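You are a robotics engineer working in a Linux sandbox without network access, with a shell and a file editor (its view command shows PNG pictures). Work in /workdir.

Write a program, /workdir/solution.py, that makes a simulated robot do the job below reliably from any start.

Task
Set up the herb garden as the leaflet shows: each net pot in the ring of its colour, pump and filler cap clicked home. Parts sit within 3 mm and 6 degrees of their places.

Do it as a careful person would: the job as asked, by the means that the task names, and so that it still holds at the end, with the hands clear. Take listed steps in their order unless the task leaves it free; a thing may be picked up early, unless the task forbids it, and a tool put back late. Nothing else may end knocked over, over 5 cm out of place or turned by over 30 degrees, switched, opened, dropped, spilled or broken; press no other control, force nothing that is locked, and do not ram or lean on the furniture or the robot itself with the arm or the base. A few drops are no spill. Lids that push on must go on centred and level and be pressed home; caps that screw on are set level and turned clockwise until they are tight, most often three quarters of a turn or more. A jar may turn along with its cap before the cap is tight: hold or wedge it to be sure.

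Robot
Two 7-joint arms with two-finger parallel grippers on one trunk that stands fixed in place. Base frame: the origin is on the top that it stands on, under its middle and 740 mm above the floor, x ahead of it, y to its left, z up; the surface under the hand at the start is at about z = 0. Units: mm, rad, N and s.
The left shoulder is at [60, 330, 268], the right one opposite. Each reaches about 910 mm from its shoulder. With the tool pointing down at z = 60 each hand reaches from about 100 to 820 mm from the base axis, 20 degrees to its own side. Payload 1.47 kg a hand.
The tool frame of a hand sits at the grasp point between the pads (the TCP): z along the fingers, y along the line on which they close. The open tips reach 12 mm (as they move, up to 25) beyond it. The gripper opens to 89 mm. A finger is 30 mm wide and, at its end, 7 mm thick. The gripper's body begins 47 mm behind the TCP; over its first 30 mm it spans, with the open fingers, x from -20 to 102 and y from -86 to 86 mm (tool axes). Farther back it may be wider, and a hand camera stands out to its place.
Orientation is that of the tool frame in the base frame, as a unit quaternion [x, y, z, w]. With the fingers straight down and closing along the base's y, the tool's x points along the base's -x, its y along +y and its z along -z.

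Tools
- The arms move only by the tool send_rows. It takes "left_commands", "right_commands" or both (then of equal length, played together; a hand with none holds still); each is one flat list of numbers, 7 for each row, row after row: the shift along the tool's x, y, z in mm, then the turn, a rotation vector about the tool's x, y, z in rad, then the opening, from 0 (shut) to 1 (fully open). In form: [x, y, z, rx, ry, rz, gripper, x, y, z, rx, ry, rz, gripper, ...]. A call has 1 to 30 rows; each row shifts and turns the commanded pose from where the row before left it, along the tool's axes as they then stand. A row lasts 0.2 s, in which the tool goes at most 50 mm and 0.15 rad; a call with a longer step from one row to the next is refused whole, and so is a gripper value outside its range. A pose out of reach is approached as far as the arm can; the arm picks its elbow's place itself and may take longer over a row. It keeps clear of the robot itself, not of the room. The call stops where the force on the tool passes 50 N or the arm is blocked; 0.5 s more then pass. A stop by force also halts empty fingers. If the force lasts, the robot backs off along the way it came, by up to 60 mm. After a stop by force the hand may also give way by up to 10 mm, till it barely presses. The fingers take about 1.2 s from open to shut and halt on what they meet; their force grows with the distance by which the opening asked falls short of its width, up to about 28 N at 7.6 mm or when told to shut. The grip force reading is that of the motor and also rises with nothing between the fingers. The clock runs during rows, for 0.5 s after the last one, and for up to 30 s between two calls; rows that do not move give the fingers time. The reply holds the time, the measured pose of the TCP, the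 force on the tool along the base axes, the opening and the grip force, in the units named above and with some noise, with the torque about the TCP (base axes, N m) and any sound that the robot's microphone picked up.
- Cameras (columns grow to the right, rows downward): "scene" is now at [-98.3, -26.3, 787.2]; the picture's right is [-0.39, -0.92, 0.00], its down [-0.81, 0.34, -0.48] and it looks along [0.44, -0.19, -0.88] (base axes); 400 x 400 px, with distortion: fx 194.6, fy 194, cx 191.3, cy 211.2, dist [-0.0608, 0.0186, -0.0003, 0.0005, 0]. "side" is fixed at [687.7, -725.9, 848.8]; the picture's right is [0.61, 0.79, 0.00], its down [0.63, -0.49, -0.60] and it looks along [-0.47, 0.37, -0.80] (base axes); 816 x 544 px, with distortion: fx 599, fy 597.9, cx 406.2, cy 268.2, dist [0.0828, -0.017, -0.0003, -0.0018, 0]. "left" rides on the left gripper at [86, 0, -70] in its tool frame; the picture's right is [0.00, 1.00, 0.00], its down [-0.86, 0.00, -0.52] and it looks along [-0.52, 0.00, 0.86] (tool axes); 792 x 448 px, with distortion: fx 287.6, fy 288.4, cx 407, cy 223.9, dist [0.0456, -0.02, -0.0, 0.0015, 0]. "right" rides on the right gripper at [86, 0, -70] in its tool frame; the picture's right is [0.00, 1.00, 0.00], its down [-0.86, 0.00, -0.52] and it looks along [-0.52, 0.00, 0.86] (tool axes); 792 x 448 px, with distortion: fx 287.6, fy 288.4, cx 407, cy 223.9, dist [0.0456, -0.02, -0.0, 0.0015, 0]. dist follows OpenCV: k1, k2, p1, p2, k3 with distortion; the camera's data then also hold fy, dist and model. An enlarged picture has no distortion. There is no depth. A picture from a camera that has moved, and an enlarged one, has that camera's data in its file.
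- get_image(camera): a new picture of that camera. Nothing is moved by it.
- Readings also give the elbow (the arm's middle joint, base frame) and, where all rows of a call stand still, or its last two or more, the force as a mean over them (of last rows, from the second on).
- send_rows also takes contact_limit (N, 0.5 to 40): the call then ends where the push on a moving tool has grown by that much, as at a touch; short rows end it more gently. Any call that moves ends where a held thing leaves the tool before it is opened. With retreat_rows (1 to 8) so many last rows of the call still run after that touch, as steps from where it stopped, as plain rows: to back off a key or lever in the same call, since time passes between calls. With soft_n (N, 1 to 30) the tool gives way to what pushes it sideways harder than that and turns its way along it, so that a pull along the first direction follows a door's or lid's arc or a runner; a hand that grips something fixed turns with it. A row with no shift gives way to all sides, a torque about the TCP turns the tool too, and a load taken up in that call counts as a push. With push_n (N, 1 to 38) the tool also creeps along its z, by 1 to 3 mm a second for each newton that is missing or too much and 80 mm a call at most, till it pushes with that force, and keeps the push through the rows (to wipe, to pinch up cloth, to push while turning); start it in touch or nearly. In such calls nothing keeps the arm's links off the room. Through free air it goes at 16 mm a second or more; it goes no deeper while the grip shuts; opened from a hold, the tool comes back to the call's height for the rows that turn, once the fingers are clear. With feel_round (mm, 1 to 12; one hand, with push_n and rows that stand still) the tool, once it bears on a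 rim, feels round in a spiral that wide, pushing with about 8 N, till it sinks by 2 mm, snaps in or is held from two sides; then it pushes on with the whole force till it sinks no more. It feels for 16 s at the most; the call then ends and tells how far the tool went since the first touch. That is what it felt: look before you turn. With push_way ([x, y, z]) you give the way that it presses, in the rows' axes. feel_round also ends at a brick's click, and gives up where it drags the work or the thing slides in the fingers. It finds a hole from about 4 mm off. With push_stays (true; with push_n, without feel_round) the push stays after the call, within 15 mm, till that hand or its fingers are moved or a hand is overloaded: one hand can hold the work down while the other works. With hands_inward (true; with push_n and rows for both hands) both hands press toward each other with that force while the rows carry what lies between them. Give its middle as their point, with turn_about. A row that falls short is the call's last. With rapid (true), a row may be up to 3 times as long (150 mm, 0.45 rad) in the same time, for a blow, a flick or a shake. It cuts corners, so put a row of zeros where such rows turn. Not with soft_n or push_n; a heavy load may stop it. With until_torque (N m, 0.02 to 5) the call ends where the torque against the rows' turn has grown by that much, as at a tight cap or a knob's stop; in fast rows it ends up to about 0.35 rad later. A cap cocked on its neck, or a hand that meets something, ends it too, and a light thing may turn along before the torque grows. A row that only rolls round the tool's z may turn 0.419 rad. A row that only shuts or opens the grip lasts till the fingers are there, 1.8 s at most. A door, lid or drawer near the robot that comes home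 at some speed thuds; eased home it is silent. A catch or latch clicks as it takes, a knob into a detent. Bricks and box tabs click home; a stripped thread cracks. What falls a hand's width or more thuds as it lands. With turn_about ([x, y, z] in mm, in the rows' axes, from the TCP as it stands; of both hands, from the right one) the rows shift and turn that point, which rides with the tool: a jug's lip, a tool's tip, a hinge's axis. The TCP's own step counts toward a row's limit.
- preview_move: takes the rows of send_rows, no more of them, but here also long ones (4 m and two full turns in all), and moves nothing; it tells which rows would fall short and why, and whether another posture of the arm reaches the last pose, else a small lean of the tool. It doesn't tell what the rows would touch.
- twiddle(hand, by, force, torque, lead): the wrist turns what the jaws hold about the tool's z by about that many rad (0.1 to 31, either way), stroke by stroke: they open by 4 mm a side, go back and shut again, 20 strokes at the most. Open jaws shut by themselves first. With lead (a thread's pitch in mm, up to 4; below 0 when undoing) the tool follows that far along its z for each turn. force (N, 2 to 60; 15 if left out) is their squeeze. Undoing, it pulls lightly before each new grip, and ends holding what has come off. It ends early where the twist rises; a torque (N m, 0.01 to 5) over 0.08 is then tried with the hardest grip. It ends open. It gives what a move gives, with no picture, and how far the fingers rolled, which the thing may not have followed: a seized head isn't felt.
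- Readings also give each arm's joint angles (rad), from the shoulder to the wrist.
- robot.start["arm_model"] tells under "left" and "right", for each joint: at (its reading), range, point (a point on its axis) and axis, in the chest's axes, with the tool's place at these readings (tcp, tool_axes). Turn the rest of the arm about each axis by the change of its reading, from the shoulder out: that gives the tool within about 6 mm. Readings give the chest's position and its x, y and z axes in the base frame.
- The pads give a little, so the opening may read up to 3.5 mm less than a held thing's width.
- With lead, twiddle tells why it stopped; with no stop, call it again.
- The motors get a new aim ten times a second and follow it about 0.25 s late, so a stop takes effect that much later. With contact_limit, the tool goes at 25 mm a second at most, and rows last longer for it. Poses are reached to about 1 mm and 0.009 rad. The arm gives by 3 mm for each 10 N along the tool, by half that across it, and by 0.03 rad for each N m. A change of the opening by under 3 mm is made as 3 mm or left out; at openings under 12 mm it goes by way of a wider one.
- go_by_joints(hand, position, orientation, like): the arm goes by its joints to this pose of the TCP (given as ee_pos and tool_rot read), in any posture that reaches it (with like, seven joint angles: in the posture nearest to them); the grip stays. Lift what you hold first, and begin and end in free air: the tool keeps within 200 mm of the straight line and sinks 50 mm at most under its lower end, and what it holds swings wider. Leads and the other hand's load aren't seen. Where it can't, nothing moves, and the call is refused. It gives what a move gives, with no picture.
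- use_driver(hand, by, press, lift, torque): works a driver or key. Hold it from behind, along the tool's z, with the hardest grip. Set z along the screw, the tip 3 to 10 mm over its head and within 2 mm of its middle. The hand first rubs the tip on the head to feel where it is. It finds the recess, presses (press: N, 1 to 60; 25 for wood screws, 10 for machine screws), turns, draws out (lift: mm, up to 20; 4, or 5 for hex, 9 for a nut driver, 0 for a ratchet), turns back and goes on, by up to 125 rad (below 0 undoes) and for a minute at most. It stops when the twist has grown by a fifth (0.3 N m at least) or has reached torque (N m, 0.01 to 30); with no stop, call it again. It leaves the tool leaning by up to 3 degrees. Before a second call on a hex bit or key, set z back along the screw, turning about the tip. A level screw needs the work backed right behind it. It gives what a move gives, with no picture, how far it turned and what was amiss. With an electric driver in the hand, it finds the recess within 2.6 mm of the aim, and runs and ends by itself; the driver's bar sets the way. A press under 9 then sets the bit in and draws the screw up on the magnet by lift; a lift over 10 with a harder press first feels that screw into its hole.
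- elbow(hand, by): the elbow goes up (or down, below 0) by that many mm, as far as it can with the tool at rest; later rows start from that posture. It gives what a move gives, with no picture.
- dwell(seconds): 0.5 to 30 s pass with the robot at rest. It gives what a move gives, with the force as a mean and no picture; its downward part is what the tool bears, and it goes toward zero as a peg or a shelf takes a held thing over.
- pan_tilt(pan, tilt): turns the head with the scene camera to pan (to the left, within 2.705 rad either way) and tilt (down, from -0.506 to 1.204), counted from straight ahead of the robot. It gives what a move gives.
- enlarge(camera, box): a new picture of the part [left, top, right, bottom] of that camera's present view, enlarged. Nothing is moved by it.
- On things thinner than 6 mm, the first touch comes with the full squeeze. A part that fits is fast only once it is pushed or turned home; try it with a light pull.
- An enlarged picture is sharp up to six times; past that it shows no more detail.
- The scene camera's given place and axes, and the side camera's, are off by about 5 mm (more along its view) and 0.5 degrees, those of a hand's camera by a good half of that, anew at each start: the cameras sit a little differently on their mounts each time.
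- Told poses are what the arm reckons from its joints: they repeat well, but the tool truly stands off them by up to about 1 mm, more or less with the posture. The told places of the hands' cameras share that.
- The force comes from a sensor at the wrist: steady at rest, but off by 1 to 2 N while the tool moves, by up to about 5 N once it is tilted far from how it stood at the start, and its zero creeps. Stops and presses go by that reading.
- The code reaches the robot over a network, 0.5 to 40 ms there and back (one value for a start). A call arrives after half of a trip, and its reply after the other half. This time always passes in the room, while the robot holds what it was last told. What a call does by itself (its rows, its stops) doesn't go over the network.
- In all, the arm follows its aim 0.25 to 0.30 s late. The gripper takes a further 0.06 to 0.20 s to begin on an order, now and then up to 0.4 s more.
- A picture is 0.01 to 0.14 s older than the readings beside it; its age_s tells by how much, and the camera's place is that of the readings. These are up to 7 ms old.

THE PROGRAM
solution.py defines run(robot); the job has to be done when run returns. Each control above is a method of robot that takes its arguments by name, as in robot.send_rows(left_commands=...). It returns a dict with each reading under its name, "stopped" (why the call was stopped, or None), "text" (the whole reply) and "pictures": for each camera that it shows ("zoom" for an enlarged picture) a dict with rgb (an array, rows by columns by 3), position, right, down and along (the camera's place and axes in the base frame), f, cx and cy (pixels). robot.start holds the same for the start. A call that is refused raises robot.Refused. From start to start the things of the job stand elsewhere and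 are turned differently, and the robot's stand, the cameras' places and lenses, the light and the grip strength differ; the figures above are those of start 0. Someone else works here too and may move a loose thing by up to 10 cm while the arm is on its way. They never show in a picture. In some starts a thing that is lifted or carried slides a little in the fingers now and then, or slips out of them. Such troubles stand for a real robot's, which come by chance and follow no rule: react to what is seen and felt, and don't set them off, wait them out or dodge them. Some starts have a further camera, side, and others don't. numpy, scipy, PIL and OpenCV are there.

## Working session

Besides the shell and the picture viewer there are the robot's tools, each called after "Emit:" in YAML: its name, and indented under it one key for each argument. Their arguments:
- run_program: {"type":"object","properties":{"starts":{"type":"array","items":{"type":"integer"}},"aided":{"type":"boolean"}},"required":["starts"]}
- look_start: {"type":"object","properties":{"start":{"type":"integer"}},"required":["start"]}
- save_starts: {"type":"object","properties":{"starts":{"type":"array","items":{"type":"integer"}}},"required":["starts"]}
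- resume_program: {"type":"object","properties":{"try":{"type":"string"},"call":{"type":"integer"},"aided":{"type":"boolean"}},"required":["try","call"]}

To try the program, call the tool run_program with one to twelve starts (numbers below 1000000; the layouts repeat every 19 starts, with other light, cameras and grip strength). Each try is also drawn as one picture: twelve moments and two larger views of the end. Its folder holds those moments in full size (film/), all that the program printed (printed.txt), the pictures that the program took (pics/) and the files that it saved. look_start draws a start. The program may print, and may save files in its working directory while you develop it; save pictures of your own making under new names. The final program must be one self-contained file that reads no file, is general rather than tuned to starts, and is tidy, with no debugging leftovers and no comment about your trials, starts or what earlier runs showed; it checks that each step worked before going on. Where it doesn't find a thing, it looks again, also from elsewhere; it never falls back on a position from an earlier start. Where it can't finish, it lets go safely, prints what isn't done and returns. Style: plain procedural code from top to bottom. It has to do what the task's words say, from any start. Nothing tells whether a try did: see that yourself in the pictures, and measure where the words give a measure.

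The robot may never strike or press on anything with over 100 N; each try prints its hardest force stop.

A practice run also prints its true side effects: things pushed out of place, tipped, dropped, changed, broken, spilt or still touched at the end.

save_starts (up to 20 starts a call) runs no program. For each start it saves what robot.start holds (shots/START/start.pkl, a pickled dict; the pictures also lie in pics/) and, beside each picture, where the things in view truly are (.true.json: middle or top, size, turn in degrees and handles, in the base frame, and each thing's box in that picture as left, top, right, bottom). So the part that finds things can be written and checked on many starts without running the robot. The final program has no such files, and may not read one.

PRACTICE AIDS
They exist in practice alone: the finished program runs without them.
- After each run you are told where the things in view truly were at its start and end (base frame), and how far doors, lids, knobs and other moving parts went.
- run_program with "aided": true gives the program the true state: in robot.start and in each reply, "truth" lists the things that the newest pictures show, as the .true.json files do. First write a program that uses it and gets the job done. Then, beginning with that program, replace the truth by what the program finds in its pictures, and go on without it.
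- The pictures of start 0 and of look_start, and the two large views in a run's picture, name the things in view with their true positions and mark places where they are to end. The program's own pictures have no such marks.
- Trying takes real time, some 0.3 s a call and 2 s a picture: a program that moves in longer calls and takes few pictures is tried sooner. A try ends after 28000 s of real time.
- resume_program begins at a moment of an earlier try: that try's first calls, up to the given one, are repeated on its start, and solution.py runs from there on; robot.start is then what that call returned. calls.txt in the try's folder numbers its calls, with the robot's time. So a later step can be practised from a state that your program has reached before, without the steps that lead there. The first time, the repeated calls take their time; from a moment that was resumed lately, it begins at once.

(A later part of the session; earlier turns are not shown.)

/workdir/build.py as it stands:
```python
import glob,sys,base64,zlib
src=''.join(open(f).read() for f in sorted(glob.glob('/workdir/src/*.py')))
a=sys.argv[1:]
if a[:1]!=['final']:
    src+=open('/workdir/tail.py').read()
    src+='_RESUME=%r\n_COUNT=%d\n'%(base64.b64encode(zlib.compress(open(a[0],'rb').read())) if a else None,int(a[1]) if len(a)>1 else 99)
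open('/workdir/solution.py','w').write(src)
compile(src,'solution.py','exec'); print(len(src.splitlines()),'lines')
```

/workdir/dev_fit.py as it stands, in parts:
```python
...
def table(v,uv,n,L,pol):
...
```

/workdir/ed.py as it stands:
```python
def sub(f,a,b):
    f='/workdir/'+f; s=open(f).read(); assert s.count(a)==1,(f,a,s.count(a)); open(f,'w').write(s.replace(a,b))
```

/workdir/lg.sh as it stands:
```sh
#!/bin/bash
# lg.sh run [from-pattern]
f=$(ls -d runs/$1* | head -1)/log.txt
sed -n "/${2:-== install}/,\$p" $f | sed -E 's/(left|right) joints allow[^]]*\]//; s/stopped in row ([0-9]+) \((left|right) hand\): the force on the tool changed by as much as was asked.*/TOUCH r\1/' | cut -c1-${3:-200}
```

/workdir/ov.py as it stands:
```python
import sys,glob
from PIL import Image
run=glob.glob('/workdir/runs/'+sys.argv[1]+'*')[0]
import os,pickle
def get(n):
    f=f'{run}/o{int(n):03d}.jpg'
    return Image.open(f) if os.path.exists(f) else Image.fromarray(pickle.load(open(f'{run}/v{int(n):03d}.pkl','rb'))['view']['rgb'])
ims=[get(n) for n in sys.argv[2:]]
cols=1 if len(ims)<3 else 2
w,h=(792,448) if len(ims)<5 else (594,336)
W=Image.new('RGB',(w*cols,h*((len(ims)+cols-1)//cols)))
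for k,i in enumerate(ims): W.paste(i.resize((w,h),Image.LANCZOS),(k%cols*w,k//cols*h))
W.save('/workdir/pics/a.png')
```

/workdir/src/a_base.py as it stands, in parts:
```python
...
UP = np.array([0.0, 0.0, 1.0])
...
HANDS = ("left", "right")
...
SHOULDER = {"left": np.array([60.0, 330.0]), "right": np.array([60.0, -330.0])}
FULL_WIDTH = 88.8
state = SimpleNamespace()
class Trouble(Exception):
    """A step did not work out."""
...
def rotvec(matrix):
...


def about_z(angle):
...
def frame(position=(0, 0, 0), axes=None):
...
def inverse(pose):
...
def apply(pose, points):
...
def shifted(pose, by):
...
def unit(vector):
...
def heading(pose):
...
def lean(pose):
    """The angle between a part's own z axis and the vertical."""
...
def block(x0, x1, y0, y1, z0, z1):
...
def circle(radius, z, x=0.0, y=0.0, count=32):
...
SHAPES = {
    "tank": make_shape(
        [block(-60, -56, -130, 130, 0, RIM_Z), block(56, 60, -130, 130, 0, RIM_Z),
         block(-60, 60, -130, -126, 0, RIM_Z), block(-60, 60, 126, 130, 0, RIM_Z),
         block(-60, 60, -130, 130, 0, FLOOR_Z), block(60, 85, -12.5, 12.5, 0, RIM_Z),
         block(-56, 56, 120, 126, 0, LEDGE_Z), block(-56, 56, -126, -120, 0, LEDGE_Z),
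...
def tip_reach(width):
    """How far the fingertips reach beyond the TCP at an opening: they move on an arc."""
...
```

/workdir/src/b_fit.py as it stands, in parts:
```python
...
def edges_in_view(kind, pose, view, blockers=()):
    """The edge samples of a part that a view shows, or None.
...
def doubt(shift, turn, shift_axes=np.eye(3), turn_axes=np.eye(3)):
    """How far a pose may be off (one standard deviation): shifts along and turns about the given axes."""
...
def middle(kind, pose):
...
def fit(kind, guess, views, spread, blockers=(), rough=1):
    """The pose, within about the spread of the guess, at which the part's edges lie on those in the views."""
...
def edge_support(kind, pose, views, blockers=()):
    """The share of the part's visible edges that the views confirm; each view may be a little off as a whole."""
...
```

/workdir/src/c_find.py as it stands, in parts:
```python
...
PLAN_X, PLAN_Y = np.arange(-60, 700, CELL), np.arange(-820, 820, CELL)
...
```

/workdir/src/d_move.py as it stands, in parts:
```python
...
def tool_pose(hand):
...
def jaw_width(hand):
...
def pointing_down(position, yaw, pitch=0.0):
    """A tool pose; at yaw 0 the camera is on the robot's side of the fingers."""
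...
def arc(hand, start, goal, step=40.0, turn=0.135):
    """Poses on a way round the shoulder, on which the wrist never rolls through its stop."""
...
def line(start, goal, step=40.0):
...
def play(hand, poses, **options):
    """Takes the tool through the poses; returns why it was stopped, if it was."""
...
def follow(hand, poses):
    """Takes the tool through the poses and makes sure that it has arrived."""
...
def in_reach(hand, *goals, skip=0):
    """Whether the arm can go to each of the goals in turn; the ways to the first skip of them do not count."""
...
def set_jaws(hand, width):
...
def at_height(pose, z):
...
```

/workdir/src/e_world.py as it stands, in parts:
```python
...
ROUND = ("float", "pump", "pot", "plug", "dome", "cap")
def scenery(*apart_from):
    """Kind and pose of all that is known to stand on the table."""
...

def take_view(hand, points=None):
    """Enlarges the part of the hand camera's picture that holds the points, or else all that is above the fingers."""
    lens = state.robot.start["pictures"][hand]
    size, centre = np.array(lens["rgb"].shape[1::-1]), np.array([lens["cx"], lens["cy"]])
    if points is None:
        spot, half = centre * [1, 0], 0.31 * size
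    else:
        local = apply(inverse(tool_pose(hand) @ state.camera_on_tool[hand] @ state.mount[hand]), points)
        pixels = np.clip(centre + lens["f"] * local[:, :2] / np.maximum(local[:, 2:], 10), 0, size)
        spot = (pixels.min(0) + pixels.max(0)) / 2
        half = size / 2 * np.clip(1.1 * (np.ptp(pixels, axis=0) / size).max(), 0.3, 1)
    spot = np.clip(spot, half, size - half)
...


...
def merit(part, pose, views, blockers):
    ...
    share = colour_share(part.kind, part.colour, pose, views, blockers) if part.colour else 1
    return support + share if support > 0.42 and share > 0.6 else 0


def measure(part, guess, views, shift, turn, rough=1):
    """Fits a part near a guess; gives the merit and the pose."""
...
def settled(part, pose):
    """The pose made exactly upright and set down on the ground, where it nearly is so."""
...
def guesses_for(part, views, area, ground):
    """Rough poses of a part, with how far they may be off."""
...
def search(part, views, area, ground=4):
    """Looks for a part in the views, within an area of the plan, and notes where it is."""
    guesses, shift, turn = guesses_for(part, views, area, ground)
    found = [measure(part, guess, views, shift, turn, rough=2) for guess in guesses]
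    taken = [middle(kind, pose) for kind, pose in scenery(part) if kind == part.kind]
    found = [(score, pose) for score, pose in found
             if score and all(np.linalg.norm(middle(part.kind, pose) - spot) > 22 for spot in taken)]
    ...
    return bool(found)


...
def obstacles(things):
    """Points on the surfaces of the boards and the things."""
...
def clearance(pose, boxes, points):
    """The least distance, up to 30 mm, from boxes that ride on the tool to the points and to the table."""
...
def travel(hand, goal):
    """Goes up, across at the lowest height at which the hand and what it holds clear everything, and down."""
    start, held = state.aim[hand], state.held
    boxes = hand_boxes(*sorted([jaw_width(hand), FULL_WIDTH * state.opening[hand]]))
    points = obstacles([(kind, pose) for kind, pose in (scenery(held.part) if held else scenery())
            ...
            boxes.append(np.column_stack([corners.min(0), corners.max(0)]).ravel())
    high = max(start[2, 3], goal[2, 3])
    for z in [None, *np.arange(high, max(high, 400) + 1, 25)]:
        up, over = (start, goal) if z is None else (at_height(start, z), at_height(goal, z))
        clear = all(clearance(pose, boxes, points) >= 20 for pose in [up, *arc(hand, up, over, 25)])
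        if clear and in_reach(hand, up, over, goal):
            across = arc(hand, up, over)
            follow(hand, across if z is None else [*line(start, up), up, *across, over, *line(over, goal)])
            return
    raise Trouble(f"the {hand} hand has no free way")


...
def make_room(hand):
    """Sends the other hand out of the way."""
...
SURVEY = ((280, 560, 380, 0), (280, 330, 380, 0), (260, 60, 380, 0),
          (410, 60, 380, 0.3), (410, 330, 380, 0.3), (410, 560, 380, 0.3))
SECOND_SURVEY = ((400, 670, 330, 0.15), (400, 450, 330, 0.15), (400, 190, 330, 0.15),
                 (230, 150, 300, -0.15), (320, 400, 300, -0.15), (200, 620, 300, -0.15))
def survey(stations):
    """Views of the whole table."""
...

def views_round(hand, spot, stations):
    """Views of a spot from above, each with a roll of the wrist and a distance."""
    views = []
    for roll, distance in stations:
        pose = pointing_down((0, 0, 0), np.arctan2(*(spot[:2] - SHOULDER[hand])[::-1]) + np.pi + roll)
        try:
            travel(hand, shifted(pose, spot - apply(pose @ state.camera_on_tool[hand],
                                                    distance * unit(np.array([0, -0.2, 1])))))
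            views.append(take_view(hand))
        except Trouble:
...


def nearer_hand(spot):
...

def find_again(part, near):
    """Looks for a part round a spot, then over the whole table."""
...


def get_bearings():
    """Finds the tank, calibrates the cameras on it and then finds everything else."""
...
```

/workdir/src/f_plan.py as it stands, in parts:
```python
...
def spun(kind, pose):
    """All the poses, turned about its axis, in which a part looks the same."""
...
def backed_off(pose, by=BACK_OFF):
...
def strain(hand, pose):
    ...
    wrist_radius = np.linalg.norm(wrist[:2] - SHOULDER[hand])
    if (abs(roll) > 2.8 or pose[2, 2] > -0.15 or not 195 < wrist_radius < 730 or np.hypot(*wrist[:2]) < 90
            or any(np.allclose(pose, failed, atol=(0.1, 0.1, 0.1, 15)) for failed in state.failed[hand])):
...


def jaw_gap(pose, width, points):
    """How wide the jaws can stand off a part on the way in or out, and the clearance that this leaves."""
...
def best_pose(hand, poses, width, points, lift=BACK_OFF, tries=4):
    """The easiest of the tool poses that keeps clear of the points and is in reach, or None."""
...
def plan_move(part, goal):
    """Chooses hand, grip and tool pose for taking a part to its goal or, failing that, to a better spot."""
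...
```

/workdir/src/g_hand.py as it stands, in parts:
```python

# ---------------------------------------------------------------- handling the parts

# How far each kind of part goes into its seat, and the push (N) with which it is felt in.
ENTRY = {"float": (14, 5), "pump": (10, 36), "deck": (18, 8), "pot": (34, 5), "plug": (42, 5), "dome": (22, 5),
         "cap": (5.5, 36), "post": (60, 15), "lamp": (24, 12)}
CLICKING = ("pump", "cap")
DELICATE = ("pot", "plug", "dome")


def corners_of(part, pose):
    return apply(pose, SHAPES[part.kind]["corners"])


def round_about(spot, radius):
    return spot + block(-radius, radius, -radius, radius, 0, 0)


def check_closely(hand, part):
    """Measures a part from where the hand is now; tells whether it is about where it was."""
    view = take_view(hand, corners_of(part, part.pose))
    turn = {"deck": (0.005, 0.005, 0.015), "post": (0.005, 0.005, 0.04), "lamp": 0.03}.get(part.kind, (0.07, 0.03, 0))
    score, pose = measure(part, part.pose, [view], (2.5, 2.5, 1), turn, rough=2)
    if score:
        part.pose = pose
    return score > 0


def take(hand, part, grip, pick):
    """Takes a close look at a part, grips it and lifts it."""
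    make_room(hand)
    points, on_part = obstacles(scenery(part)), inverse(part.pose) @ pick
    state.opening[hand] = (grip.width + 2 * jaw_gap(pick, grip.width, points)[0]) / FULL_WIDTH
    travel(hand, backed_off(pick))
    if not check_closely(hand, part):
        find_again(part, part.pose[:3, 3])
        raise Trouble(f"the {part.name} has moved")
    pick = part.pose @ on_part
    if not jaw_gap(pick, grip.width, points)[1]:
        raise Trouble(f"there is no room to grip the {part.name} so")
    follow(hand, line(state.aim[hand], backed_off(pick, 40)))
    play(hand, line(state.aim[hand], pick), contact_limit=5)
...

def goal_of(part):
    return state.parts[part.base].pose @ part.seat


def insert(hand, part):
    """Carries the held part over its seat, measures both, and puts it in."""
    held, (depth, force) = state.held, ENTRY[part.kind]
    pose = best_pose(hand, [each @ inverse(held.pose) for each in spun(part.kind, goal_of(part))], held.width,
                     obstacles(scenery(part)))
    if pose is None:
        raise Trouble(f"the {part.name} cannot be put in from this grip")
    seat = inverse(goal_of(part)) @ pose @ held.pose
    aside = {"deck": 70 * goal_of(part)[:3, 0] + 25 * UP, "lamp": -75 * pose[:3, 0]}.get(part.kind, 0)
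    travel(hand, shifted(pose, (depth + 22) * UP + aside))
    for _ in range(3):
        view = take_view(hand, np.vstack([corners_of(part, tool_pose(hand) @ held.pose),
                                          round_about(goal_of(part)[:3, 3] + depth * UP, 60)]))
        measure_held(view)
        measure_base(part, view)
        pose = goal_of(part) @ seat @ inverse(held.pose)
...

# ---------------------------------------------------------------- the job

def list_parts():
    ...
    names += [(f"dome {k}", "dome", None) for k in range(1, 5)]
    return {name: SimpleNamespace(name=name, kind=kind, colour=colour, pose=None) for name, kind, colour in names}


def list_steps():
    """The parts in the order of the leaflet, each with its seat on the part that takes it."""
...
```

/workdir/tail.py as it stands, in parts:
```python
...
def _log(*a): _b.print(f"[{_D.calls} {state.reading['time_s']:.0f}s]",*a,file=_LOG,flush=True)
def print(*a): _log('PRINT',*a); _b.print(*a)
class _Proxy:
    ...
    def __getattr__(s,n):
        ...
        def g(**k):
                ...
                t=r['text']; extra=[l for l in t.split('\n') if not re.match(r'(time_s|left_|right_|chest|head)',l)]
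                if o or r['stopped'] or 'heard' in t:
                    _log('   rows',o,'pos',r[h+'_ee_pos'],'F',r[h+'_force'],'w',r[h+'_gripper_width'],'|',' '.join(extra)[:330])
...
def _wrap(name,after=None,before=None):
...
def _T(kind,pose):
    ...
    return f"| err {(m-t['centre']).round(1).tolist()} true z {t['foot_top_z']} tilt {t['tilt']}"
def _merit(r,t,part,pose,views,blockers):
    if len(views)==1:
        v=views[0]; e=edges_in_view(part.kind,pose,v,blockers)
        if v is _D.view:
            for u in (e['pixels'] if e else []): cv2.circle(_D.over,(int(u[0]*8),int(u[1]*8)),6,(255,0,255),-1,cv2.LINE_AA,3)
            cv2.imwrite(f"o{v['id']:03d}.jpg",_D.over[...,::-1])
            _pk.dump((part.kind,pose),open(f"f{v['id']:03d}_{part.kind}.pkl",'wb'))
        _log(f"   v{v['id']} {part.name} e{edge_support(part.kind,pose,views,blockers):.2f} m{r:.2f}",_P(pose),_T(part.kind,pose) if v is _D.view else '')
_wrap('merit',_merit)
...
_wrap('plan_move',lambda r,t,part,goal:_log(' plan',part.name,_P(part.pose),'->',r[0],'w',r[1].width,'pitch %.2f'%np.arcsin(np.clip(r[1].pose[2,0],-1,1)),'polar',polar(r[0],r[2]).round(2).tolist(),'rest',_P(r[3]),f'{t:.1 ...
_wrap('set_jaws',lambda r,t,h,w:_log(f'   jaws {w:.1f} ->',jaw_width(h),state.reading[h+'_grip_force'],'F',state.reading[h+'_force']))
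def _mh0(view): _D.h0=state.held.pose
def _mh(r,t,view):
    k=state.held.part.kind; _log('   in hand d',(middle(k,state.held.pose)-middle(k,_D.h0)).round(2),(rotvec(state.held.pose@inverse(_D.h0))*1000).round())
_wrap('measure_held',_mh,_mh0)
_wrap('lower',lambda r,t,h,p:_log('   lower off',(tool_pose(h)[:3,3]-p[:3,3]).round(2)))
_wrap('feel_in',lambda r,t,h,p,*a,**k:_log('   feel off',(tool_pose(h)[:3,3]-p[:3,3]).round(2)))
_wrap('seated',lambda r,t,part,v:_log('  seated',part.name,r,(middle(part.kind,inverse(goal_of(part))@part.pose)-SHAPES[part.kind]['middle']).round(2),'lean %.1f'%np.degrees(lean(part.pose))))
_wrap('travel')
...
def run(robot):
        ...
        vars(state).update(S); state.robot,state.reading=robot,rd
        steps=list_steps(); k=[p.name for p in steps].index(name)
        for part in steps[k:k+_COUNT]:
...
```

Emit:
resume_program:
  try: "011_start2"
  call: 93
  aided: true

```text
start 2: the program ran to its end; ended at 268 s after 131 calls; force stops 0; side effects: none; picture: runs/014_start2/film.png
truly, at the start (base frame, mm): red level float middle [418.0, -135.0, 43.0], turned 0.0 degrees; planting deck middle [234.0, 410.0, 32.0], turned -84.0 degrees; green net pot middle [169.0, -262.0, 22.0], turned 121.0 degrees; seed plug middle [395.0, -76.0, 35.0], turned -90.0 degrees; clear dome middle [320.0, -76.0, 26.0], turned -90.0 degrees; purple net pot middle [230.0, -58.0, 30.0], turned 76.0 degrees; seed plug middle [422.0, -191.0, 35.0], turned -72.0 degrees; clear dome middle [320.0, -152.0, 26.0], turned -90.0 degrees; yellow net pot middle [240.0, -304.0, 30.0], turned -90.0 degrees; seed plug middle [420.0, -242.0, 35.0], turned -87.0 degrees; clear dome middle [320.0, -228.0, 26.0], turned -90.0 degrees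; orange net pot middle [149.0, -105.0, 22.0], turned -132.0 degrees; seed plug middle [366.0, -308.0, 35.0], turned -92.0 degrees; clear dome middle [484.0, -339.0, 23.0], turned -127.0 degrees; lamp post middle [438.0, 330.0, 93.0], turned -84.0 degrees; grow lamp middle [426.0, 436.0, 19.0], turned -22.0 degrees
truly, at the end (base frame, mm): red level float middle [274.0, 213.0, 43.0], turned -9.0 degrees; planting deck middle [307.0, 115.0, 68.0], turned -89.0 degrees; green net pot middle [324.0, 198.0, 49.0], turned 33.0 degrees; seed plug middle [395.0, -76.0, 35.0], turned -90.0 degrees; clear dome middle [320.0, -76.0, 26.0], turned -90.0 degrees; purple net pot middle [325.0, 142.0, 49.0], turned 79.0 degrees; seed plug middle [422.0, -191.0, 35.0], turned -72.0 degrees; clear dome middle [320.0, -152.0, 26.0], turned -90.0 degrees; yellow net pot middle [240.0, -304.0, 30.0], turned -90.0 degrees; seed plug middle [420.0, -242.0, 35.0], turned -87.0 degrees; clear dome middle [320.0, -228.0, 26.0], turned -90.0 degrees; orange net pot middle [149.0, -105.0, 22.0], turned -132.0 degrees; seed plug middle [366.0, -308.0, 35.0], turned -92.0 degrees; clear dome middle [484.0, -339.0, 23.0], turned -127.0 degrees; lamp post middle [438.0, 330.0, 93.0], turned -84.0 degrees; grow lamp middle [426.0, 436.0, 19.0], turned -22.0 degrees
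the green pot is not to be seen between the fingers
the purple pot is not to be seen between the fingers
the left hand has no free way
the left hand has no free way
the left hand has no free way
Not done yellow pot
```

```bash
cd /workdir; ls runs | tail -2; ./lg.sh 014 "install pump" 190 | grep -v "jaws\|contact_limit': 5" | head -120
```

```text
013_start2
014_start2
[114 124s] == install pump
[116 124s]  plan pump [464.9, -76.8, 8.0] yaw 0.0 lean 0.0 -> right w 32 pitch 0.00 polar [477.53, 0.56, 43.95, 0.05, 0.0, 0.0] rest None 0.4s
[119 128s]    v32 pump e0.83 m1.80 [464.4, -76.6, 8.3] yaw -0.0 lean 0.1 
[127 138s]    v33 pump e0.70 m1.60 [276.4, 69.4, 39.2] yaw -39.8 lean 0.1 
[127 138s]    in hand d [ 2.37 -0.58 -0.33] [ 1. -0.  0.]
[127 138s]    v33 tank e0.75 m1.75 [306.4, 119.0, 0.3] yaw -0.0 lean 0.1 
[130 140s]    rows {'contact_limit': 4} pos [272.6, 69.9, 46.0] F [2.1, 0.2, 1.2] w 31.2 |  TOUCH r1
[130 141s]    lower off [0.61 1.31 2.19]
[131 141s]    rows {'push_n': 36, 'feel_round': 4} pos [273.6, 62.4, 45.8] F [3.0, 8.2, 6.7] w 31.2 |  the right tool went since the first touch: [1.2, -7.4, 0.1]
[131 158s]    feel off [ 1.61 -6.19  1.99]
[135 163s]    v34 tank e0.62 m1.62 [306.8, 113.0, 0.0] yaw 0.8 lean 0.0 
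[135 163s]    v34 pump e0.69 m1.68 [275.4, 62.5, 9.7] yaw -40.3 lean 0.2 
[135 163s]   seated pump True [-0.22 -0.13  1.68] lean 0.2
[135 163s] == install deck
[139 169s]  plan deck [234.1, 409.7, 18.9] yaw 5.7 lean 0.0 -> left w 11.2 pitch 0.25 polar [153.08, 0.56, 57.69, -2.03, -0.22, 0.11] rest None 0.1s
[142 172s]    v35 deck e0.91 m1.91 [233.8, 410.1, 20.3] yaw 5.7 lean 0.2 | err [-0.2, 0.1, -0.5] true z [20.0, 43.0] tilt 0
[150 185s]    v36 deck e0.82 m1.82 [374.8, 113.1, 121.8] yaw 0.7 lean 0.4 | err [-0.3, 0.0, 0.0] true z [121.0, 145.0] tilt 0
[150 185s]    in hand d [ 1.62 -0.57 -0.25] [ 6. -5.  2.]
[150 185s]    v36 tank e0.79 m1.79 [307.6, 113.5, -0.2] yaw 0.9 lean 0.0 
[153 187s]    rows {'contact_limit': 4} pos [263.1, 120.8, 94.8] F [0.1, -0.2, 0.1] w 12.0 |  TOUCH r1
[153 189s]    lower off [-0.02  0.37  0.61]
[156 192s]    v37 tank e0.91 m1.91 [307.4, 113.6, -0.0] yaw 0.9 lean 0.0 
[156 192s]    v37 deck e0.82 m1.82 [306.3, 114.0, 57.8] yaw 0.9 lean 0.3 | err [-0.7, -1.0, 1.1] true z [56.0, 79.0] tilt 0
[156 192s]   seated deck True [-1.02  0.46  1.87] lean 0.3
[156 192s] == install green pot
[157 192s]    preview fall short: row 4, 5, 6 (row 4: the arm would meet the other arm; short by 55.0 mm and 0.227 rad; no clear posture reaches the las
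[158 192s]    preview fall short: row 5, 6, 7 (row 5: the arm would meet the other arm; short by 59.0 mm and 0.279 rad; no clear posture reaches the las
[159 192s]    preview fall short: row 4, 5, 6 (row 4: the arm would meet the other arm; short by 55.0 mm and 0.227 rad; no clear posture reaches the las
[160 192s]    preview fall short: row 5, 6, 7 (row 5: the arm would meet the other arm; short by 58.0 mm and 0.262 rad; no clear posture reaches the las
[161 192s]    preview fall short: row 4, 5, 6 (row 4: the arm would meet the other arm; short by 55.0 mm and 0.227 rad; no clear posture reaches the las
[162 192s]    preview fall short: row 5, 6, 7 (row 5: the arm would meet the other arm; short by 59.0 mm and 0.279 rad; no clear posture reaches the las
[163 192s]    preview fall short: row 4, 5, 6 (row 4: the arm would meet the other arm; short by 55.0 mm and 0.227 rad; no clear posture reaches the las
[164 192s]    preview fall short: row 5, 6, 7 (row 5: the arm would meet the other arm; short by 58.0 mm and 0.262 rad; no clear posture reaches the las
[168 197s]  plan green pot [169.5, -262.7, 0.0] yaw -0.0 lean 0.0 -> right w 42 pitch -0.30 polar [135.27, 0.55, 58.04, -0.1, 0.03, 0.3] rest [360.0, -400.0, 0.0] yaw 150.0 lean 0.0 0.7s
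[171 200s]    v38 green pot e0.93 m1.60 [169.8, -262.2, 1.2] yaw -0.0 lean 0.5 | err [0.7, -0.4, 1.2] true z [0.0, 44.0] tilt 0
[179 216s]    v39 green pot e0.89 m1.59 [360.3, -400.8, 29.8] yaw 150.0 lean 0.4 | err [-1.9, -0.9, 0.8] true z [28.0, 73.0] tilt 1
[179 216s]    in hand d [ 0.02 -0.61 -0.06] [-1. -6.  1.]
[181 218s]    rows {'contact_limit': 4} pos [353.9, -399.3, 59.4] F [-0.3, -0.2, 1.3] w 41.6 |  TOUCH r1
[181 219s]    lower off [ 0.39 -0.47  1.37]
[185 222s]  plan green pot [360.3, -400.4, 0.0] yaw 149.9 lean 0.0 -> right w 42 pitch 0.00 polar [308.45, -0.23, 59.07, -0.39, 0.0, 0.0] rest None 0.5s
[188 227s]    v40 green pot e0.92 m1.91 [362.1, -400.6, 1.2] yaw 149.9 lean 0.4 | err [-0.0, -0.5, 1.2] true z [0.0, 44.0] tilt 0
[196 240s]    v41 green pot e0.83 m0.00 [322.8, 197.2, 83.6] yaw -89.0 lean 0.7 | err [-0.3, 0.5, 1.6] true z [82.0, 127.0] tilt 1
[196 240s]    v41 green pot e0.84 m0.00 [322.8, 197.2, 83.6] yaw -89.0 lean 0.6 | err [-0.3, 0.5, 1.6] true z [82.0, 127.0] tilt 1
[196 240s]   !! measure_held the green pot is not to be seen between the fingers
[196 240s] PRINT the green pot is not to be seen between the fingers
[198 243s] == install purple pot
[200 243s]  plan purple pot [230.1, -58.5, 8.0] yaw -0.0 lean 0.0 -> right w 42 pitch 0.00 polar [320.34, 1.01, 67.07, -0.14, 0.0, -0.0] rest None 0.6s
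[203 246s]    v42 purple pot e0.95 m1.89 [230.2, -58.3, 9.6] yaw -0.0 lean 0.6 | err [0.1, -0.4, 1.6] true z [8.0, 52.0] tilt 0
[211 256s]    v43 purple pot e0.83 m0.00 [323.5, 142.0, 83.9] yaw 1.0 lean 0.6 | err [-0.4, 0.3, 0.9] true z [82.0, 127.0] tilt 1
[211 256s]    v43 purple pot e0.83 m0.00 [323.6, 142.1, 84.0] yaw 1.0 lean 0.6 | err [-0.4, 0.3, 1.0] true z [82.0, 127.0] tilt 1
[211 256s]   !! measure_held the purple pot is not to be seen between the fingers
[211 256s] PRINT the purple pot is not to be seen between the fingers
[213 259s] == install yellow pot
[217 266s]  plan yellow pot [240.3, -304.3, 8.0] yaw 0.0 lean 0.0 -> left w 42 pitch 0.00 polar [659.45, -1.29, 67.07, -0.12, 0.0, 0.0] rest None 0.5s
[218 266s]    preview fall short: row 11, 12, 13 (row 11: the arm is stretched; short by 33.0 mm and 0.035 rad; another posture of the arm reaches the l
[218 266s]   !! travel the left hand has no free way
[218 266s] PRINT the left hand has no free way
[220 266s]  plan yellow pot [240.3, -304.3, 8.0] yaw 0.0 lean 0.0 -> left w 42 pitch 0.00 polar [659.45, -1.29, 67.07, -0.12, 0.0, 0.0] rest None 0.4s
[221 266s]    preview fall short: row 11, 12, 13 (row 11: the arm is stretched; short by 33.0 mm and 0.035 rad; another posture of the arm reaches the l
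[221 266s]   !! travel the left hand has no free way
[221 266s] PRINT the left hand has no free way
[223 266s]  plan yellow pot [240.3, -304.3, 8.0] yaw 0.0 lean 0.0 -> left w 42 pitch 0.00 polar [659.45, -1.29, 67.07, -0.12, 0.0, 0.0] rest None 0.4s
[224 266s]    preview fall short: row 11, 12, 13 (row 11: the arm is stretched; short by 33.0 mm and 0.035 rad; another posture of the arm reaches the l
[224 266s]   !! travel the left hand has no free way
[224 266s] PRINT the left hand has no free way
[224 266s] PRINT Not done yellow pot
```

```bash
cd /workdir && python ov.py 014 34 36 41 43
```

```text
(no output)
```

View /workdir/pics/a.png

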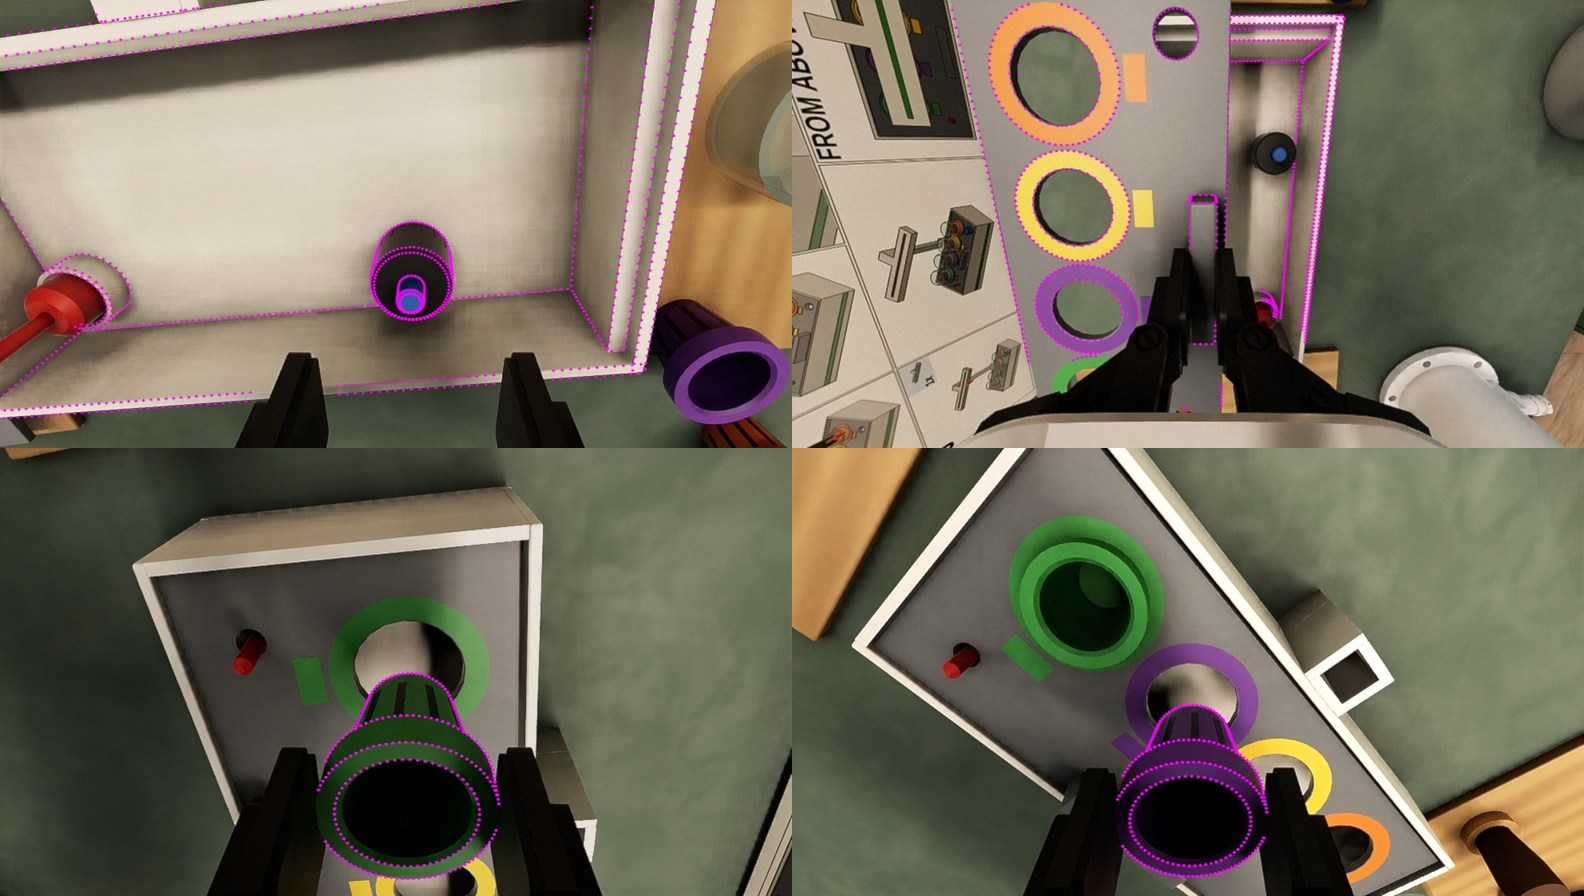

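```bash
cd /workdir && python - <<'E'
from ed import sub
s=open('src/g_hand.py').read()
job=s[s.index('# ---------------------------------------------------------------- the job'):]
new='''

# ---------------------------------------------------------------- handling the parts

# For each kind of part: how far above its seat it is free of everything, how far above its seat it can still be
# caught on a rim, and the push (N) that takes it home.
ENTRY = {"float": (14, 14, 5), "pump": (10, 10, 36), "deck": (22, 8.5, 8), "pot": (34, 34, 5), "plug": (42, 42, 5),
         "dome": (22, 10, 5), "cap": (5.3, 5.3, 36), "post": (56.5, 56.5, 15), "lamp": (24, 24, 12)}
CLICKING = ("pump", "cap")
DELICATE = ("pot", "plug", "dome")


def corners_of(part, pose):
    return apply(pose, SHAPES[part.kind]["corners"])


def round_about(spot, radius):
    return spot + block(-radius, radius, -radius, radius, 0, 0)


def holding(hand):
    return jaw_width(hand) > FULL_WIDTH * state.opening[hand] + 1.2


def check_closely(hand, part):
    """Measures a part from where the hand is now; tells whether it is about where it was."""
    view = take_view(hand, corners_of(part, part.pose))
    turn = {"deck": (0.005, 0.005, 0.015), "post": (0.005, 0.005, 0.04), "lamp": 0.03}.get(part.kind, (0.07, 0.03, 0))
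    score, pose = measure(part, part.pose, [view], (2.5, 2.5, 1), turn, rough=2)
    if score:
        part.pose = pose
    return score > 0


def take(hand, part, grip, pick):
    """Takes a close look at a part, grips it and lifts it."""
    make_room(hand)
    state.failed[hand].append(pick)
    points, on_part = obstacles(scenery(part)), inverse(part.pose) @ pick
    opened = grip.width + 2 * jaw_gap(pick, grip.width, points)[0]
    state.opening[hand] = opened / FULL_WIDTH
    travel(hand, backed_off(pick))
    if not check_closely(hand, part):
        lose(part)
        raise Trouble(f"the {part.name} is not where it was")
    pick = part.pose @ on_part
    if not jaw_gap(pick, grip.width, points)[1]:
        raise Trouble(f"there is no room to grip the {part.name} so")
    follow(hand, line(state.aim[hand], backed_off(pick, 40)))
    play(hand, line(state.aim[hand], pick), contact_limit=5)
    if np.linalg.norm(tool_pose(hand)[:3, 3] - pick[:3, 3]) > 3.5:
        follow(hand, line(state.aim[hand], backed_off(pick)))
        raise Trouble(f"the fingers met something on the way to the {part.name}")
    set_jaws(hand, grip.width - (4 if part.kind in DELICATE else 10))
    if not holding(hand) or not grip.width - 4.5 < jaw_width(hand) < grip.width + 2:
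        set_jaws(hand, max(opened, jaw_width(hand) + 6))
        follow(hand, line(state.aim[hand], backed_off(pick)))
        raise Trouble(f"the fingers did not close on the {part.name}")
    state.failed[hand].pop()
    state.held = SimpleNamespace(hand=hand, part=part, pose=inverse(on_part), width=grip.width, origin=part.pose)
    follow(hand, line(state.aim[hand], shifted(state.aim[hand], 50 * UP), 15))


def measure_held(view):
    """Measures how the held part sits between the fingers."""
    held, tool = state.held, view["tool"]
    for scale in (1, 3) if holding(held.hand) else ():
        spread = doubt((2 * scale, 0.7, 2.5 * scale), (0.02, 0.04 * scale, 0.01), tool, tool)
        pose = fit(held.part.kind, tool @ held.pose, [view], spread, rough=2)
        if edge_support(held.part.kind, pose, [view]) > 0.45:
            held.part.pose, held.pose = pose, inverse(tool) @ pose
            return
    raise Trouble(f"the {held.part.name} is not to be seen between the fingers")


def lower(hand, pose):
    """Lowers the tool until it bears on something; gives how far above the pose that is."""
    play(hand, line(state.aim[hand], shifted(pose, -4 * UP)), contact_limit=4)
    return tool_pose(hand)[2, 3] - pose[2, 3]


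def push_down(hand, force, **options):
    """Pushes straight down with a force; tells whether something snapped in."""
    play(hand, [state.aim[hand]] * (3 if options else 10), push_n=force, push_way=list(-state.aim[hand][2, :3]),
         **options)
    state.aim[hand] = tool_pose(hand)
    return bool(re.search("heard:.*(snap|click)", state.reading["text"]))


def let_go(hand):
    """Opens the jaws and backs off along the fingers."""
    held, pose = state.held, tool_pose(hand)
    held.part.pose, state.held = pose @ held.pose, None
    set_jaws(hand, held.width + 2 * jaw_gap(pose, held.width, obstacles(scenery(held.part)))[0])
    follow(hand, line(state.aim[hand], backed_off(state.aim[hand]), 20))


def set_down(hand, part, rest):
    """Puts the held part down on the table."""
    travel(hand, shifted(rest @ inverse(state.held.pose), 30 * UP))
    measure_held(take_view(hand, corners_of(part, tool_pose(hand) @ state.held.pose)))
    pose = rest @ inverse(state.held.pose)
    follow(hand, line(state.aim[hand], shifted(pose, 8 * UP)))
    lower(hand, pose)
    let_go(hand)
    part.pose = settled(part, part.pose)


def measure_base(part, view):
    """Measures afresh the part that this one is fitted to."""
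    base = state.parts[part.base]
    level = frame(base.pose[:3, 3], about_z(heading(base.pose)))
    turn = (0.01, 0.01, 0.02) if base.kind == "post" else (0.001, 0.001, 0.008)
    for scale in (1, 4):
        score, pose = measure(base, level, [view], (1.5 * scale, 1.5 * scale, 1), np.multiply(turn, scale), rough=2)
        if score:
            return move_assembly(base, pose)
    lose(state.parts["tank"])
    raise Trouble(f"the {base.name} is not where it was")


def insert(hand, part):
    """Carries the held part over its seat, measures both, and puts it in."""
    held, (free, rim, force) = state.held, ENTRY[part.kind]
    pose = best_pose(hand, [each @ inverse(held.pose) for each in spun(part.kind, goal_of(part))], held.width,
                     obstacles(scenery(part)))
    if pose is None:
        raise Trouble(f"the {part.name} cannot be put in from this grip")
    seat = inverse(goal_of(part)) @ pose @ held.pose
    aside = {"deck": 70 * goal_of(part)[:3, 0] + 25 * UP, "lamp": -75 * pose[:3, 0]}.get(part.kind, 0)
    travel(hand, shifted(pose, (free + 22) * UP + aside))
    for _ in range(3):
        view = take_view(hand, np.vstack([corners_of(part, tool_pose(hand) @ held.pose),
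                                          round_about(goal_of(part)[:3, 3] + free * UP, 60)]))
        measure_held(view)
        measure_base(part, view)
        pose = goal_of(part) @ seat @ inverse(held.pose)
        follow(hand, line(state.aim[hand], shifted(pose, (free + 22) * UP)))
        follow(hand, line(state.aim[hand], shifted(pose, (free + 5) * UP)))
        entered = max(rim - 3, 0.7 * rim)
        part.clicked = lower(hand, pose) > entered and push_down(hand, force, feel_round=4)
        short = tool_pose(hand)[2, 3] - pose[2, 3]
        if part.clicked or short <= entered:
            if not part.clicked and (short > 2.5 or part.kind in CLICKING):
                part.clicked = push_down(hand, force)
            return let_go(hand)
        follow(hand, line(state.aim[hand], shifted(pose, (free + 22) * UP), 10))
        follow(hand, line(state.aim[hand], shifted(pose, (free + 22) * UP + aside)))
    raise Trouble(f"the {part.name} does not go in")


def press_home(hand, part):
    """Presses on the top of a part with the shut fingers."""
    top = SHAPES[part.kind]["corners"][:, 2].max() + tip_reach(0)
    poses = [each @ pointing_down(top * UP, 0) for each in spun(part.kind, part.pose)]
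    pose = best_pose(hand, poses, 0, obstacles(scenery(part)))
    if pose is None:
        raise Trouble(f"the {hand} hand cannot press on the {part.name}")
    travel(hand, backed_off(pose, 50))
    set_jaws(hand, 0)
    follow(hand, line(state.aim[hand], backed_off(pose, 8)))
    lower(hand, pose)
    part.clicked = push_down(hand, 38)
    follow(hand, line(state.aim[hand], backed_off(pose)))


def in_its_seat(part, slack=0):
    goal = goal_of(part)
    off = middle(part.kind, part.pose) - middle(part.kind, goal)
    turn = min(np.linalg.norm(rotvec(part.pose @ inverse(each))) for each in spun(part.kind, goal))
    askew = lean(inverse(goal) @ part.pose) if part.kind in ROUND else turn
    return np.linalg.norm(off[:2]) < 3 and abs(off[2]) < 3 + slack and askew < 0.1


def seated(hand, part):
    """Looks whether a part is in its seat; one that clicks and has not yet done so is pressed home."""
    view = take_view(hand, np.vstack([corners_of(part, part.pose), round_about(goal_of(part)[:3, 3], 80)]))
    measure_base(part, view)
    found = [measure(part, guess, [view], 1.5, 0.03, rough=2) for guess in (goal_of(part), part.pose)]
    score, part.pose = max(found, key=lambda each: each[0])
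    if not score:
        lose(part)
        raise Trouble(f"the {part.name} is not in its seat")
    if part.kind in CLICKING and not part.clicked and in_its_seat(part, slack=2):
        press_home(hand, part)
        part.clicked = True
        return seated(hand, part)
    return in_its_seat(part)


def free_the_hand():
    """After a trouble: notes where a part has slipped out, or else puts it back where it came from."""
    hand, part = state.held.hand, state.held.part
    if holding(hand):
        try:
            return set_down(hand, part, state.held.origin)
        except Trouble as trouble:
            print(trouble)
    if state.held and holding(hand):
        lower(hand, shifted(state.aim[hand], -300 * UP))
    if state.held:
        let_go(hand)
    lose(part)


def install(part):
    """Brings a part to its seat, by way of stopovers if it cannot be gripped as it lies."""
    for _ in range(8):
        try:
            if state.held:
                free_the_hand()
            for each in (state.parts["tank"], part):
                if each.pose is None:
                    find_again(each)
            if in_its_seat(part, slack=2 * (part.kind in CLICKING)):
                hand = look_at(part)
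            else:
                hand, grip, pick, rest = plan_move(part, goal_of(part))
                take(hand, part, grip, pick)
                if rest is not None:
                    set_down(hand, part, rest)
                    continue
                insert(hand, part)
            if seated(hand, part):
                part.done = True
                return True
        except Trouble as trouble:
            print(trouble)
    return False


'''
open('src/g_hand.py','w').write(new+job)
sub('src/g_hand.py','''    return {name: SimpleNamespace(name=name, kind=kind, colour=colour, pose=None) for name, kind, colour in names}''',
'''    return {name: SimpleNamespace(name=name, kind=kind, colour=colour, pose=None, last_pose=None, base=None,
                                  done=False, clicked=False) for name, kind, colour in names}''')
sub('src/e_world.py','''def take_view(hand, points=None):''','''def goal_of(part):
    return state.parts[part.base].pose @ part.seat


def lose(part):
    """Notes that a part has to be looked for, round the place where it was."""
    part.pose, part.last_pose = None, part.pose


def move_assembly(base, pose):
    """Notes a new pose of the tank or of a part of it; all that is fitted together goes along."""
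    change = pose @ inverse(base.last_pose if base.pose is None else base.pose)
    for part in state.parts.values():
        if part is not base and (part.done or part.kind == "tank"):
            part.pose = change @ part.pose
    base.pose = pose


def take_view(hand, points=None):''')
sub('src/e_world.py','''    return support + share if support > 0.42 and share > 0.6 else 0''',
'''    return support + share if support > 0.42 and share > 0.6 or support > 0.65 and share > 0.25 else 0''')
sub('src/e_world.py','''    guesses, shift, turn = guesses_for(part, views, area, ground)
''','''    guesses, shift, turn = guesses_for(part, views, area, ground)
    guesses += [goal_of(each) for each in state.parts.values() if each.kind == part.kind and each.base
                and state.parts[each.base].done and not each.done]
''')
sub('src/e_world.py','''    start, held = state.aim[hand], state.held
''','''    start, held = state.aim[hand], state.held if state.held and state.held.hand == hand else None
''')
sub('src/e_world.py','''    high = max(start[2, 3], goal[2, 3])
    for z in [None, *np.arange(high, max(high, 400) + 1, 25)]:
        up, over = (start, goal) if z is None else (at_height(start, z), at_height(goal, z))
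        clear = all(clearance(pose, boxes, points) >= 20 for pose in [up, *arc(hand, up, over, 25)])
        if clear and in_reach(hand, up, over, goal):
            across = arc(hand, up, over)
            follow(hand, across if z is None else [*line(start, up), up, *across, over, *line(over, goal)])
            return
''','''    for z in np.arange(min(start[2, 3], goal[2, 3]), 426, 25):
        up, over = (at_height(pose, max(z, pose[2, 3])) for pose in (start, goal))
        clear = all(clearance(pose, boxes, points) >= 20 for pose in [up, *arc(hand, up, over, 25)])
        if clear and in_reach(hand, up, over, goal):
            rise, sink = [*line(start, up), up] * int(z > start[2, 3]), [over, *line(over, goal)] * int(z > goal[2, 3])
            return follow(hand, rise + arc(hand, up, over) + sink)
''')
s=open('src/e_world.py').read()
a=s.index('def find_again('); b=s.index('def get_bearings(')
s=s[:a]+'''def look_at(part):
    """Brings a hand's camera over a part; gives the hand."""
    spot = middle(part.kind, part.pose)
    for hand in sorted(HANDS, key=lambda hand: np.linalg.norm(spot[:2] - SHOULDER[hand])):
        make_room(hand)
        for roll in (0, 1, -1):
            try:
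                travel(hand, viewpoint(hand, spot, roll, 230))
                return hand
            except Trouble:
                continue
    raise Trouble(f"no hand can look at the {part.name}")


def find_again(part):
    """Looks for a part round the place where it was, then over the whole table."""
    views, area = [], state.table
    for stations in (None, SURVEY, SECOND_SURVEY):
        if stations:
            views, area = views + survey(stations), state.table
        elif part.last_pose is not None:
            spot = middle(part.kind, part.last_pose) * [1, 1, 0] + 30 * UP
            make_room(nearer_hand(spot))
            views = views_round(nearer_hand(spot), spot, ((-1.0, 400), (0.0, 400), (1.0, 400)))
            area = state.table * (np.hypot(PLAN_X[:, None] - spot[0], PLAN_Y - spot[1]) < 220)
        deck = state.parts["deck"]
        for ground in [4, deck.pose[2, 3] + 5] if deck.done and part.kind != "tank" else [4]:
            if views and search(part, views, area, ground):
                if part.kind == "tank":
                    pose, part.pose = part.pose, None
                    move_assembly(part, pose)
                return
    raise Trouble(f"the {part.name} is not to be seen")


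'''+s[b:]
open('src/e_world.py','w').write(s)
sub('src/e_world.py','''def views_round(hand, spot, stations):
    """Views of a spot from above, each with a roll of the wrist and a distance."""
    views = []
    for roll, distance in stations:
        pose = pointing_down((0, 0, 0), np.arctan2(*(spot[:2] - SHOULDER[hand])[::-1]) + np.pi + roll)
        try:
            travel(hand, shifted(pose, spot - apply(pose @ state.camera_on_tool[hand],
                                                    distance * unit(np.array([0, -0.2, 1])))))
''','''def viewpoint(hand, spot, roll, distance):
    """The tool pose from which the camera sees a spot just above the fingers."""
    pose = pointing_down((0, 0, 0), np.arctan2(*(spot[:2] - SHOULDER[hand])[::-1]) + np.pi + roll)
    return shifted(pose, spot - apply(pose @ state.camera_on_tool[hand], distance * unit(np.array([0, -0.2, 1]))))


def views_round(hand, spot, stations):
    """Views of a spot from above, each with a roll of the wrist and a distance."""
    views = []
    for roll, distance in stations:
        try:
            travel(hand, viewpoint(hand, spot, roll, distance))
''')
sub('src/f_plan.py','not 195 < wrist_radius < 730','not 175 < wrist_radius < 700')
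sub('tail.py',"_wrap('feel_in',lambda r,t,h,p,*a,**k:_log('   feel off',(tool_pose(h)[:3,3]-p[:3,3]).round(2)))\n",'')
sub('tail.py',"_wrap('seated',lambda r,t,part,v:","_wrap('seated',lambda r,t,v,part:")
sub('tail.py','''_log('   in hand d',(middle(k,state.held.pose)-middle(k,_D.h0)).round(2),(rotvec(state.held.pose@inverse(_D.h0))*1000).round())''',
'''p=state.held.part.pose; _over(k,p,view,()); _log(f"   v{view['id']} in hand e{edge_support(k,p,[view]):.2f} d",(middle(k,state.held.pose)-middle(k,_D.h0)).round(1),(rotvec(state.held.pose@inverse(_D.h0))*1000).round(),_T(k,p))''')
sub('tail.py','''def _merit(r,t,part,pose,views,blockers):
    if len(views)==1:
        v=views[0]; e=edges_in_view(part.kind,pose,v,blockers)
        if v is _D.view:
            for u in (e['pixels'] if e else []): cv2.circle(_D.over,(int(u[0]*8),int(u[1]*8)),6,(255,0,255),-1,cv2.LINE_AA,3)
            cv2.imwrite(f"o{v['id']:03d}.jpg",_D.over[...,::-1])
            _pk.dump((part.kind,pose),open(f"f{v['id']:03d}_{part.kind}.pkl",'wb'))
''','''def _over(kind,pose,v,blockers):
    e=edges_in_view(kind,pose,v,blockers)
    for u in (e['pixels'] if e else []): cv2.circle(_D.over,(int(u[0]*8),int(u[1]*8)),6,(255,0,255),-1,cv2.LINE_AA,3)
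    cv2.imwrite(f"o{v['id']:03d}.jpg",_D.over[...,::-1])
    _pk.dump((kind,pose),open(f"f{v['id']:03d}_{kind}.pkl",'wb'))
def _merit(r,t,part,pose,views,blockers):
    if len(views)==1:
        v=views[0]
        if v is _D.view: _over(part.kind,pose,v,blockers)
''')
sub('tail.py',"        steps=list_steps();","        for p in state.parts.values(): vars(p).update({**dict(last_pose=None,base=None,done=False,clicked=False),**vars(p)})\n        steps=list_steps();")
sub('tail.py',"if o or r['stopped'] or","if 'push_n' in o or r['stopped'] and 'as was asked' not in t or")
sub('tail.py',"_wrap('set_jaws',lambda r,t,h,w:_log(f'   jaws {w:.1f} ->',jaw_width(h),state.reading[h+'_grip_force'],'F',state.reading[h+'_force']))","_wrap('set_jaws',lambda r,t,h,w:state.reading[h+'_grip_force']>3 and _log(f'   jaws {w:.1f} ->',jaw_width(h),state.reading[h+'_grip_force']))")
E
sed -i 's/state.parts\[each.base\].done and not each.done/(each.base == "tank" or state.parts[each.base].done) and not each.done/' src/e_world.py
python build.py runs/011_start2/s0093.pkl; df -h /workdir | tail -1; du -sh runs
```

```text
1538 lines
/dev/vda        252G  2.4G   79G   3% /
829M	runs
```

Emit:
resume_program:
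  try: "011_start2"
  call: 93
  aided: true

```text
start 2: the program ran to its end; ended at 1088 s after 978 calls; force stops 0; side effects: none; picture: runs/015_start2/film.png
truly, at the start (base frame, mm): red level float middle [418.0, -135.0, 43.0], turned 0.0 degrees; planting deck middle [234.0, 410.0, 32.0], turned -84.0 degrees; green net pot middle [169.0, -262.0, 22.0], turned 121.0 degrees; seed plug middle [395.0, -76.0, 35.0], turned -90.0 degrees; clear dome middle [320.0, -76.0, 26.0], turned -90.0 degrees; purple net pot middle [230.0, -58.0, 30.0], turned 76.0 degrees; seed plug middle [422.0, -191.0, 35.0], turned -72.0 degrees; clear dome middle [320.0, -152.0, 26.0], turned -90.0 degrees; yellow net pot middle [240.0, -304.0, 30.0], turned -90.0 degrees; seed plug middle [420.0, -242.0, 35.0], turned -87.0 degrees; clear dome middle [320.0, -228.0, 26.0], turned -90.0 degrees; orange net pot middle [149.0, -105.0, 22.0], turned -132.0 degrees; seed plug middle [366.0, -308.0, 35.0], turned -92.0 degrees; clear dome middle [484.0, -339.0, 23.0], turned -127.0 degrees; lamp post middle [438.0, 330.0, 93.0], turned -84.0 degrees; grow lamp middle [426.0, 436.0, 19.0], turned -22.0 degrees
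truly, at the end (base frame, mm): red level float middle [274.0, 219.0, 43.0], turned -9.0 degrees; planting deck middle [307.0, 121.0, 68.0], turned -90.0 degrees; green net pot middle [324.0, 204.0, 49.0], turned 28.0 degrees; seed plug middle [326.0, 36.0, 57.0], turned -54.0 degrees; clear dome middle [325.0, 148.0, 79.0], turned -81.0 degrees; purple net pot middle [325.0, 148.0, 49.0], turned 77.0 degrees; seed plug middle [327.0, 93.0, 57.0], turned -39.0 degrees; clear dome middle [324.0, 202.0, 79.0], turned -78.0 degrees; yellow net pot middle [326.0, 93.0, 49.0], turned -44.0 degrees; seed plug middle [326.0, 149.0, 57.0], turned -83.0 degrees; clear dome middle [325.0, 92.0, 79.0], turned -5.0 degrees; orange net pot middle [325.0, 35.0, 49.0], turned -146.0 degrees; seed plug middle [324.0, 204.0, 57.0], turned -5.0 degrees; clear dome middle [325.0, 35.0, 79.0], turned -64.0 degrees; lamp post middle [440.0, 127.0, 47.0], turned 0.0 degrees; grow lamp middle [426.0, 436.0, 19.0], turned -22.0 degrees
the fingers did not close on the plug 1
the plug 1 is not where it was
the fingers met something on the way to the plug 1
the post is not in its seat
the post is not to be seen
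the post is not to be seen
the post is not to be seen
the post is not to be seen
the post is not to be seen
the post is not to be seen
Not done post
```

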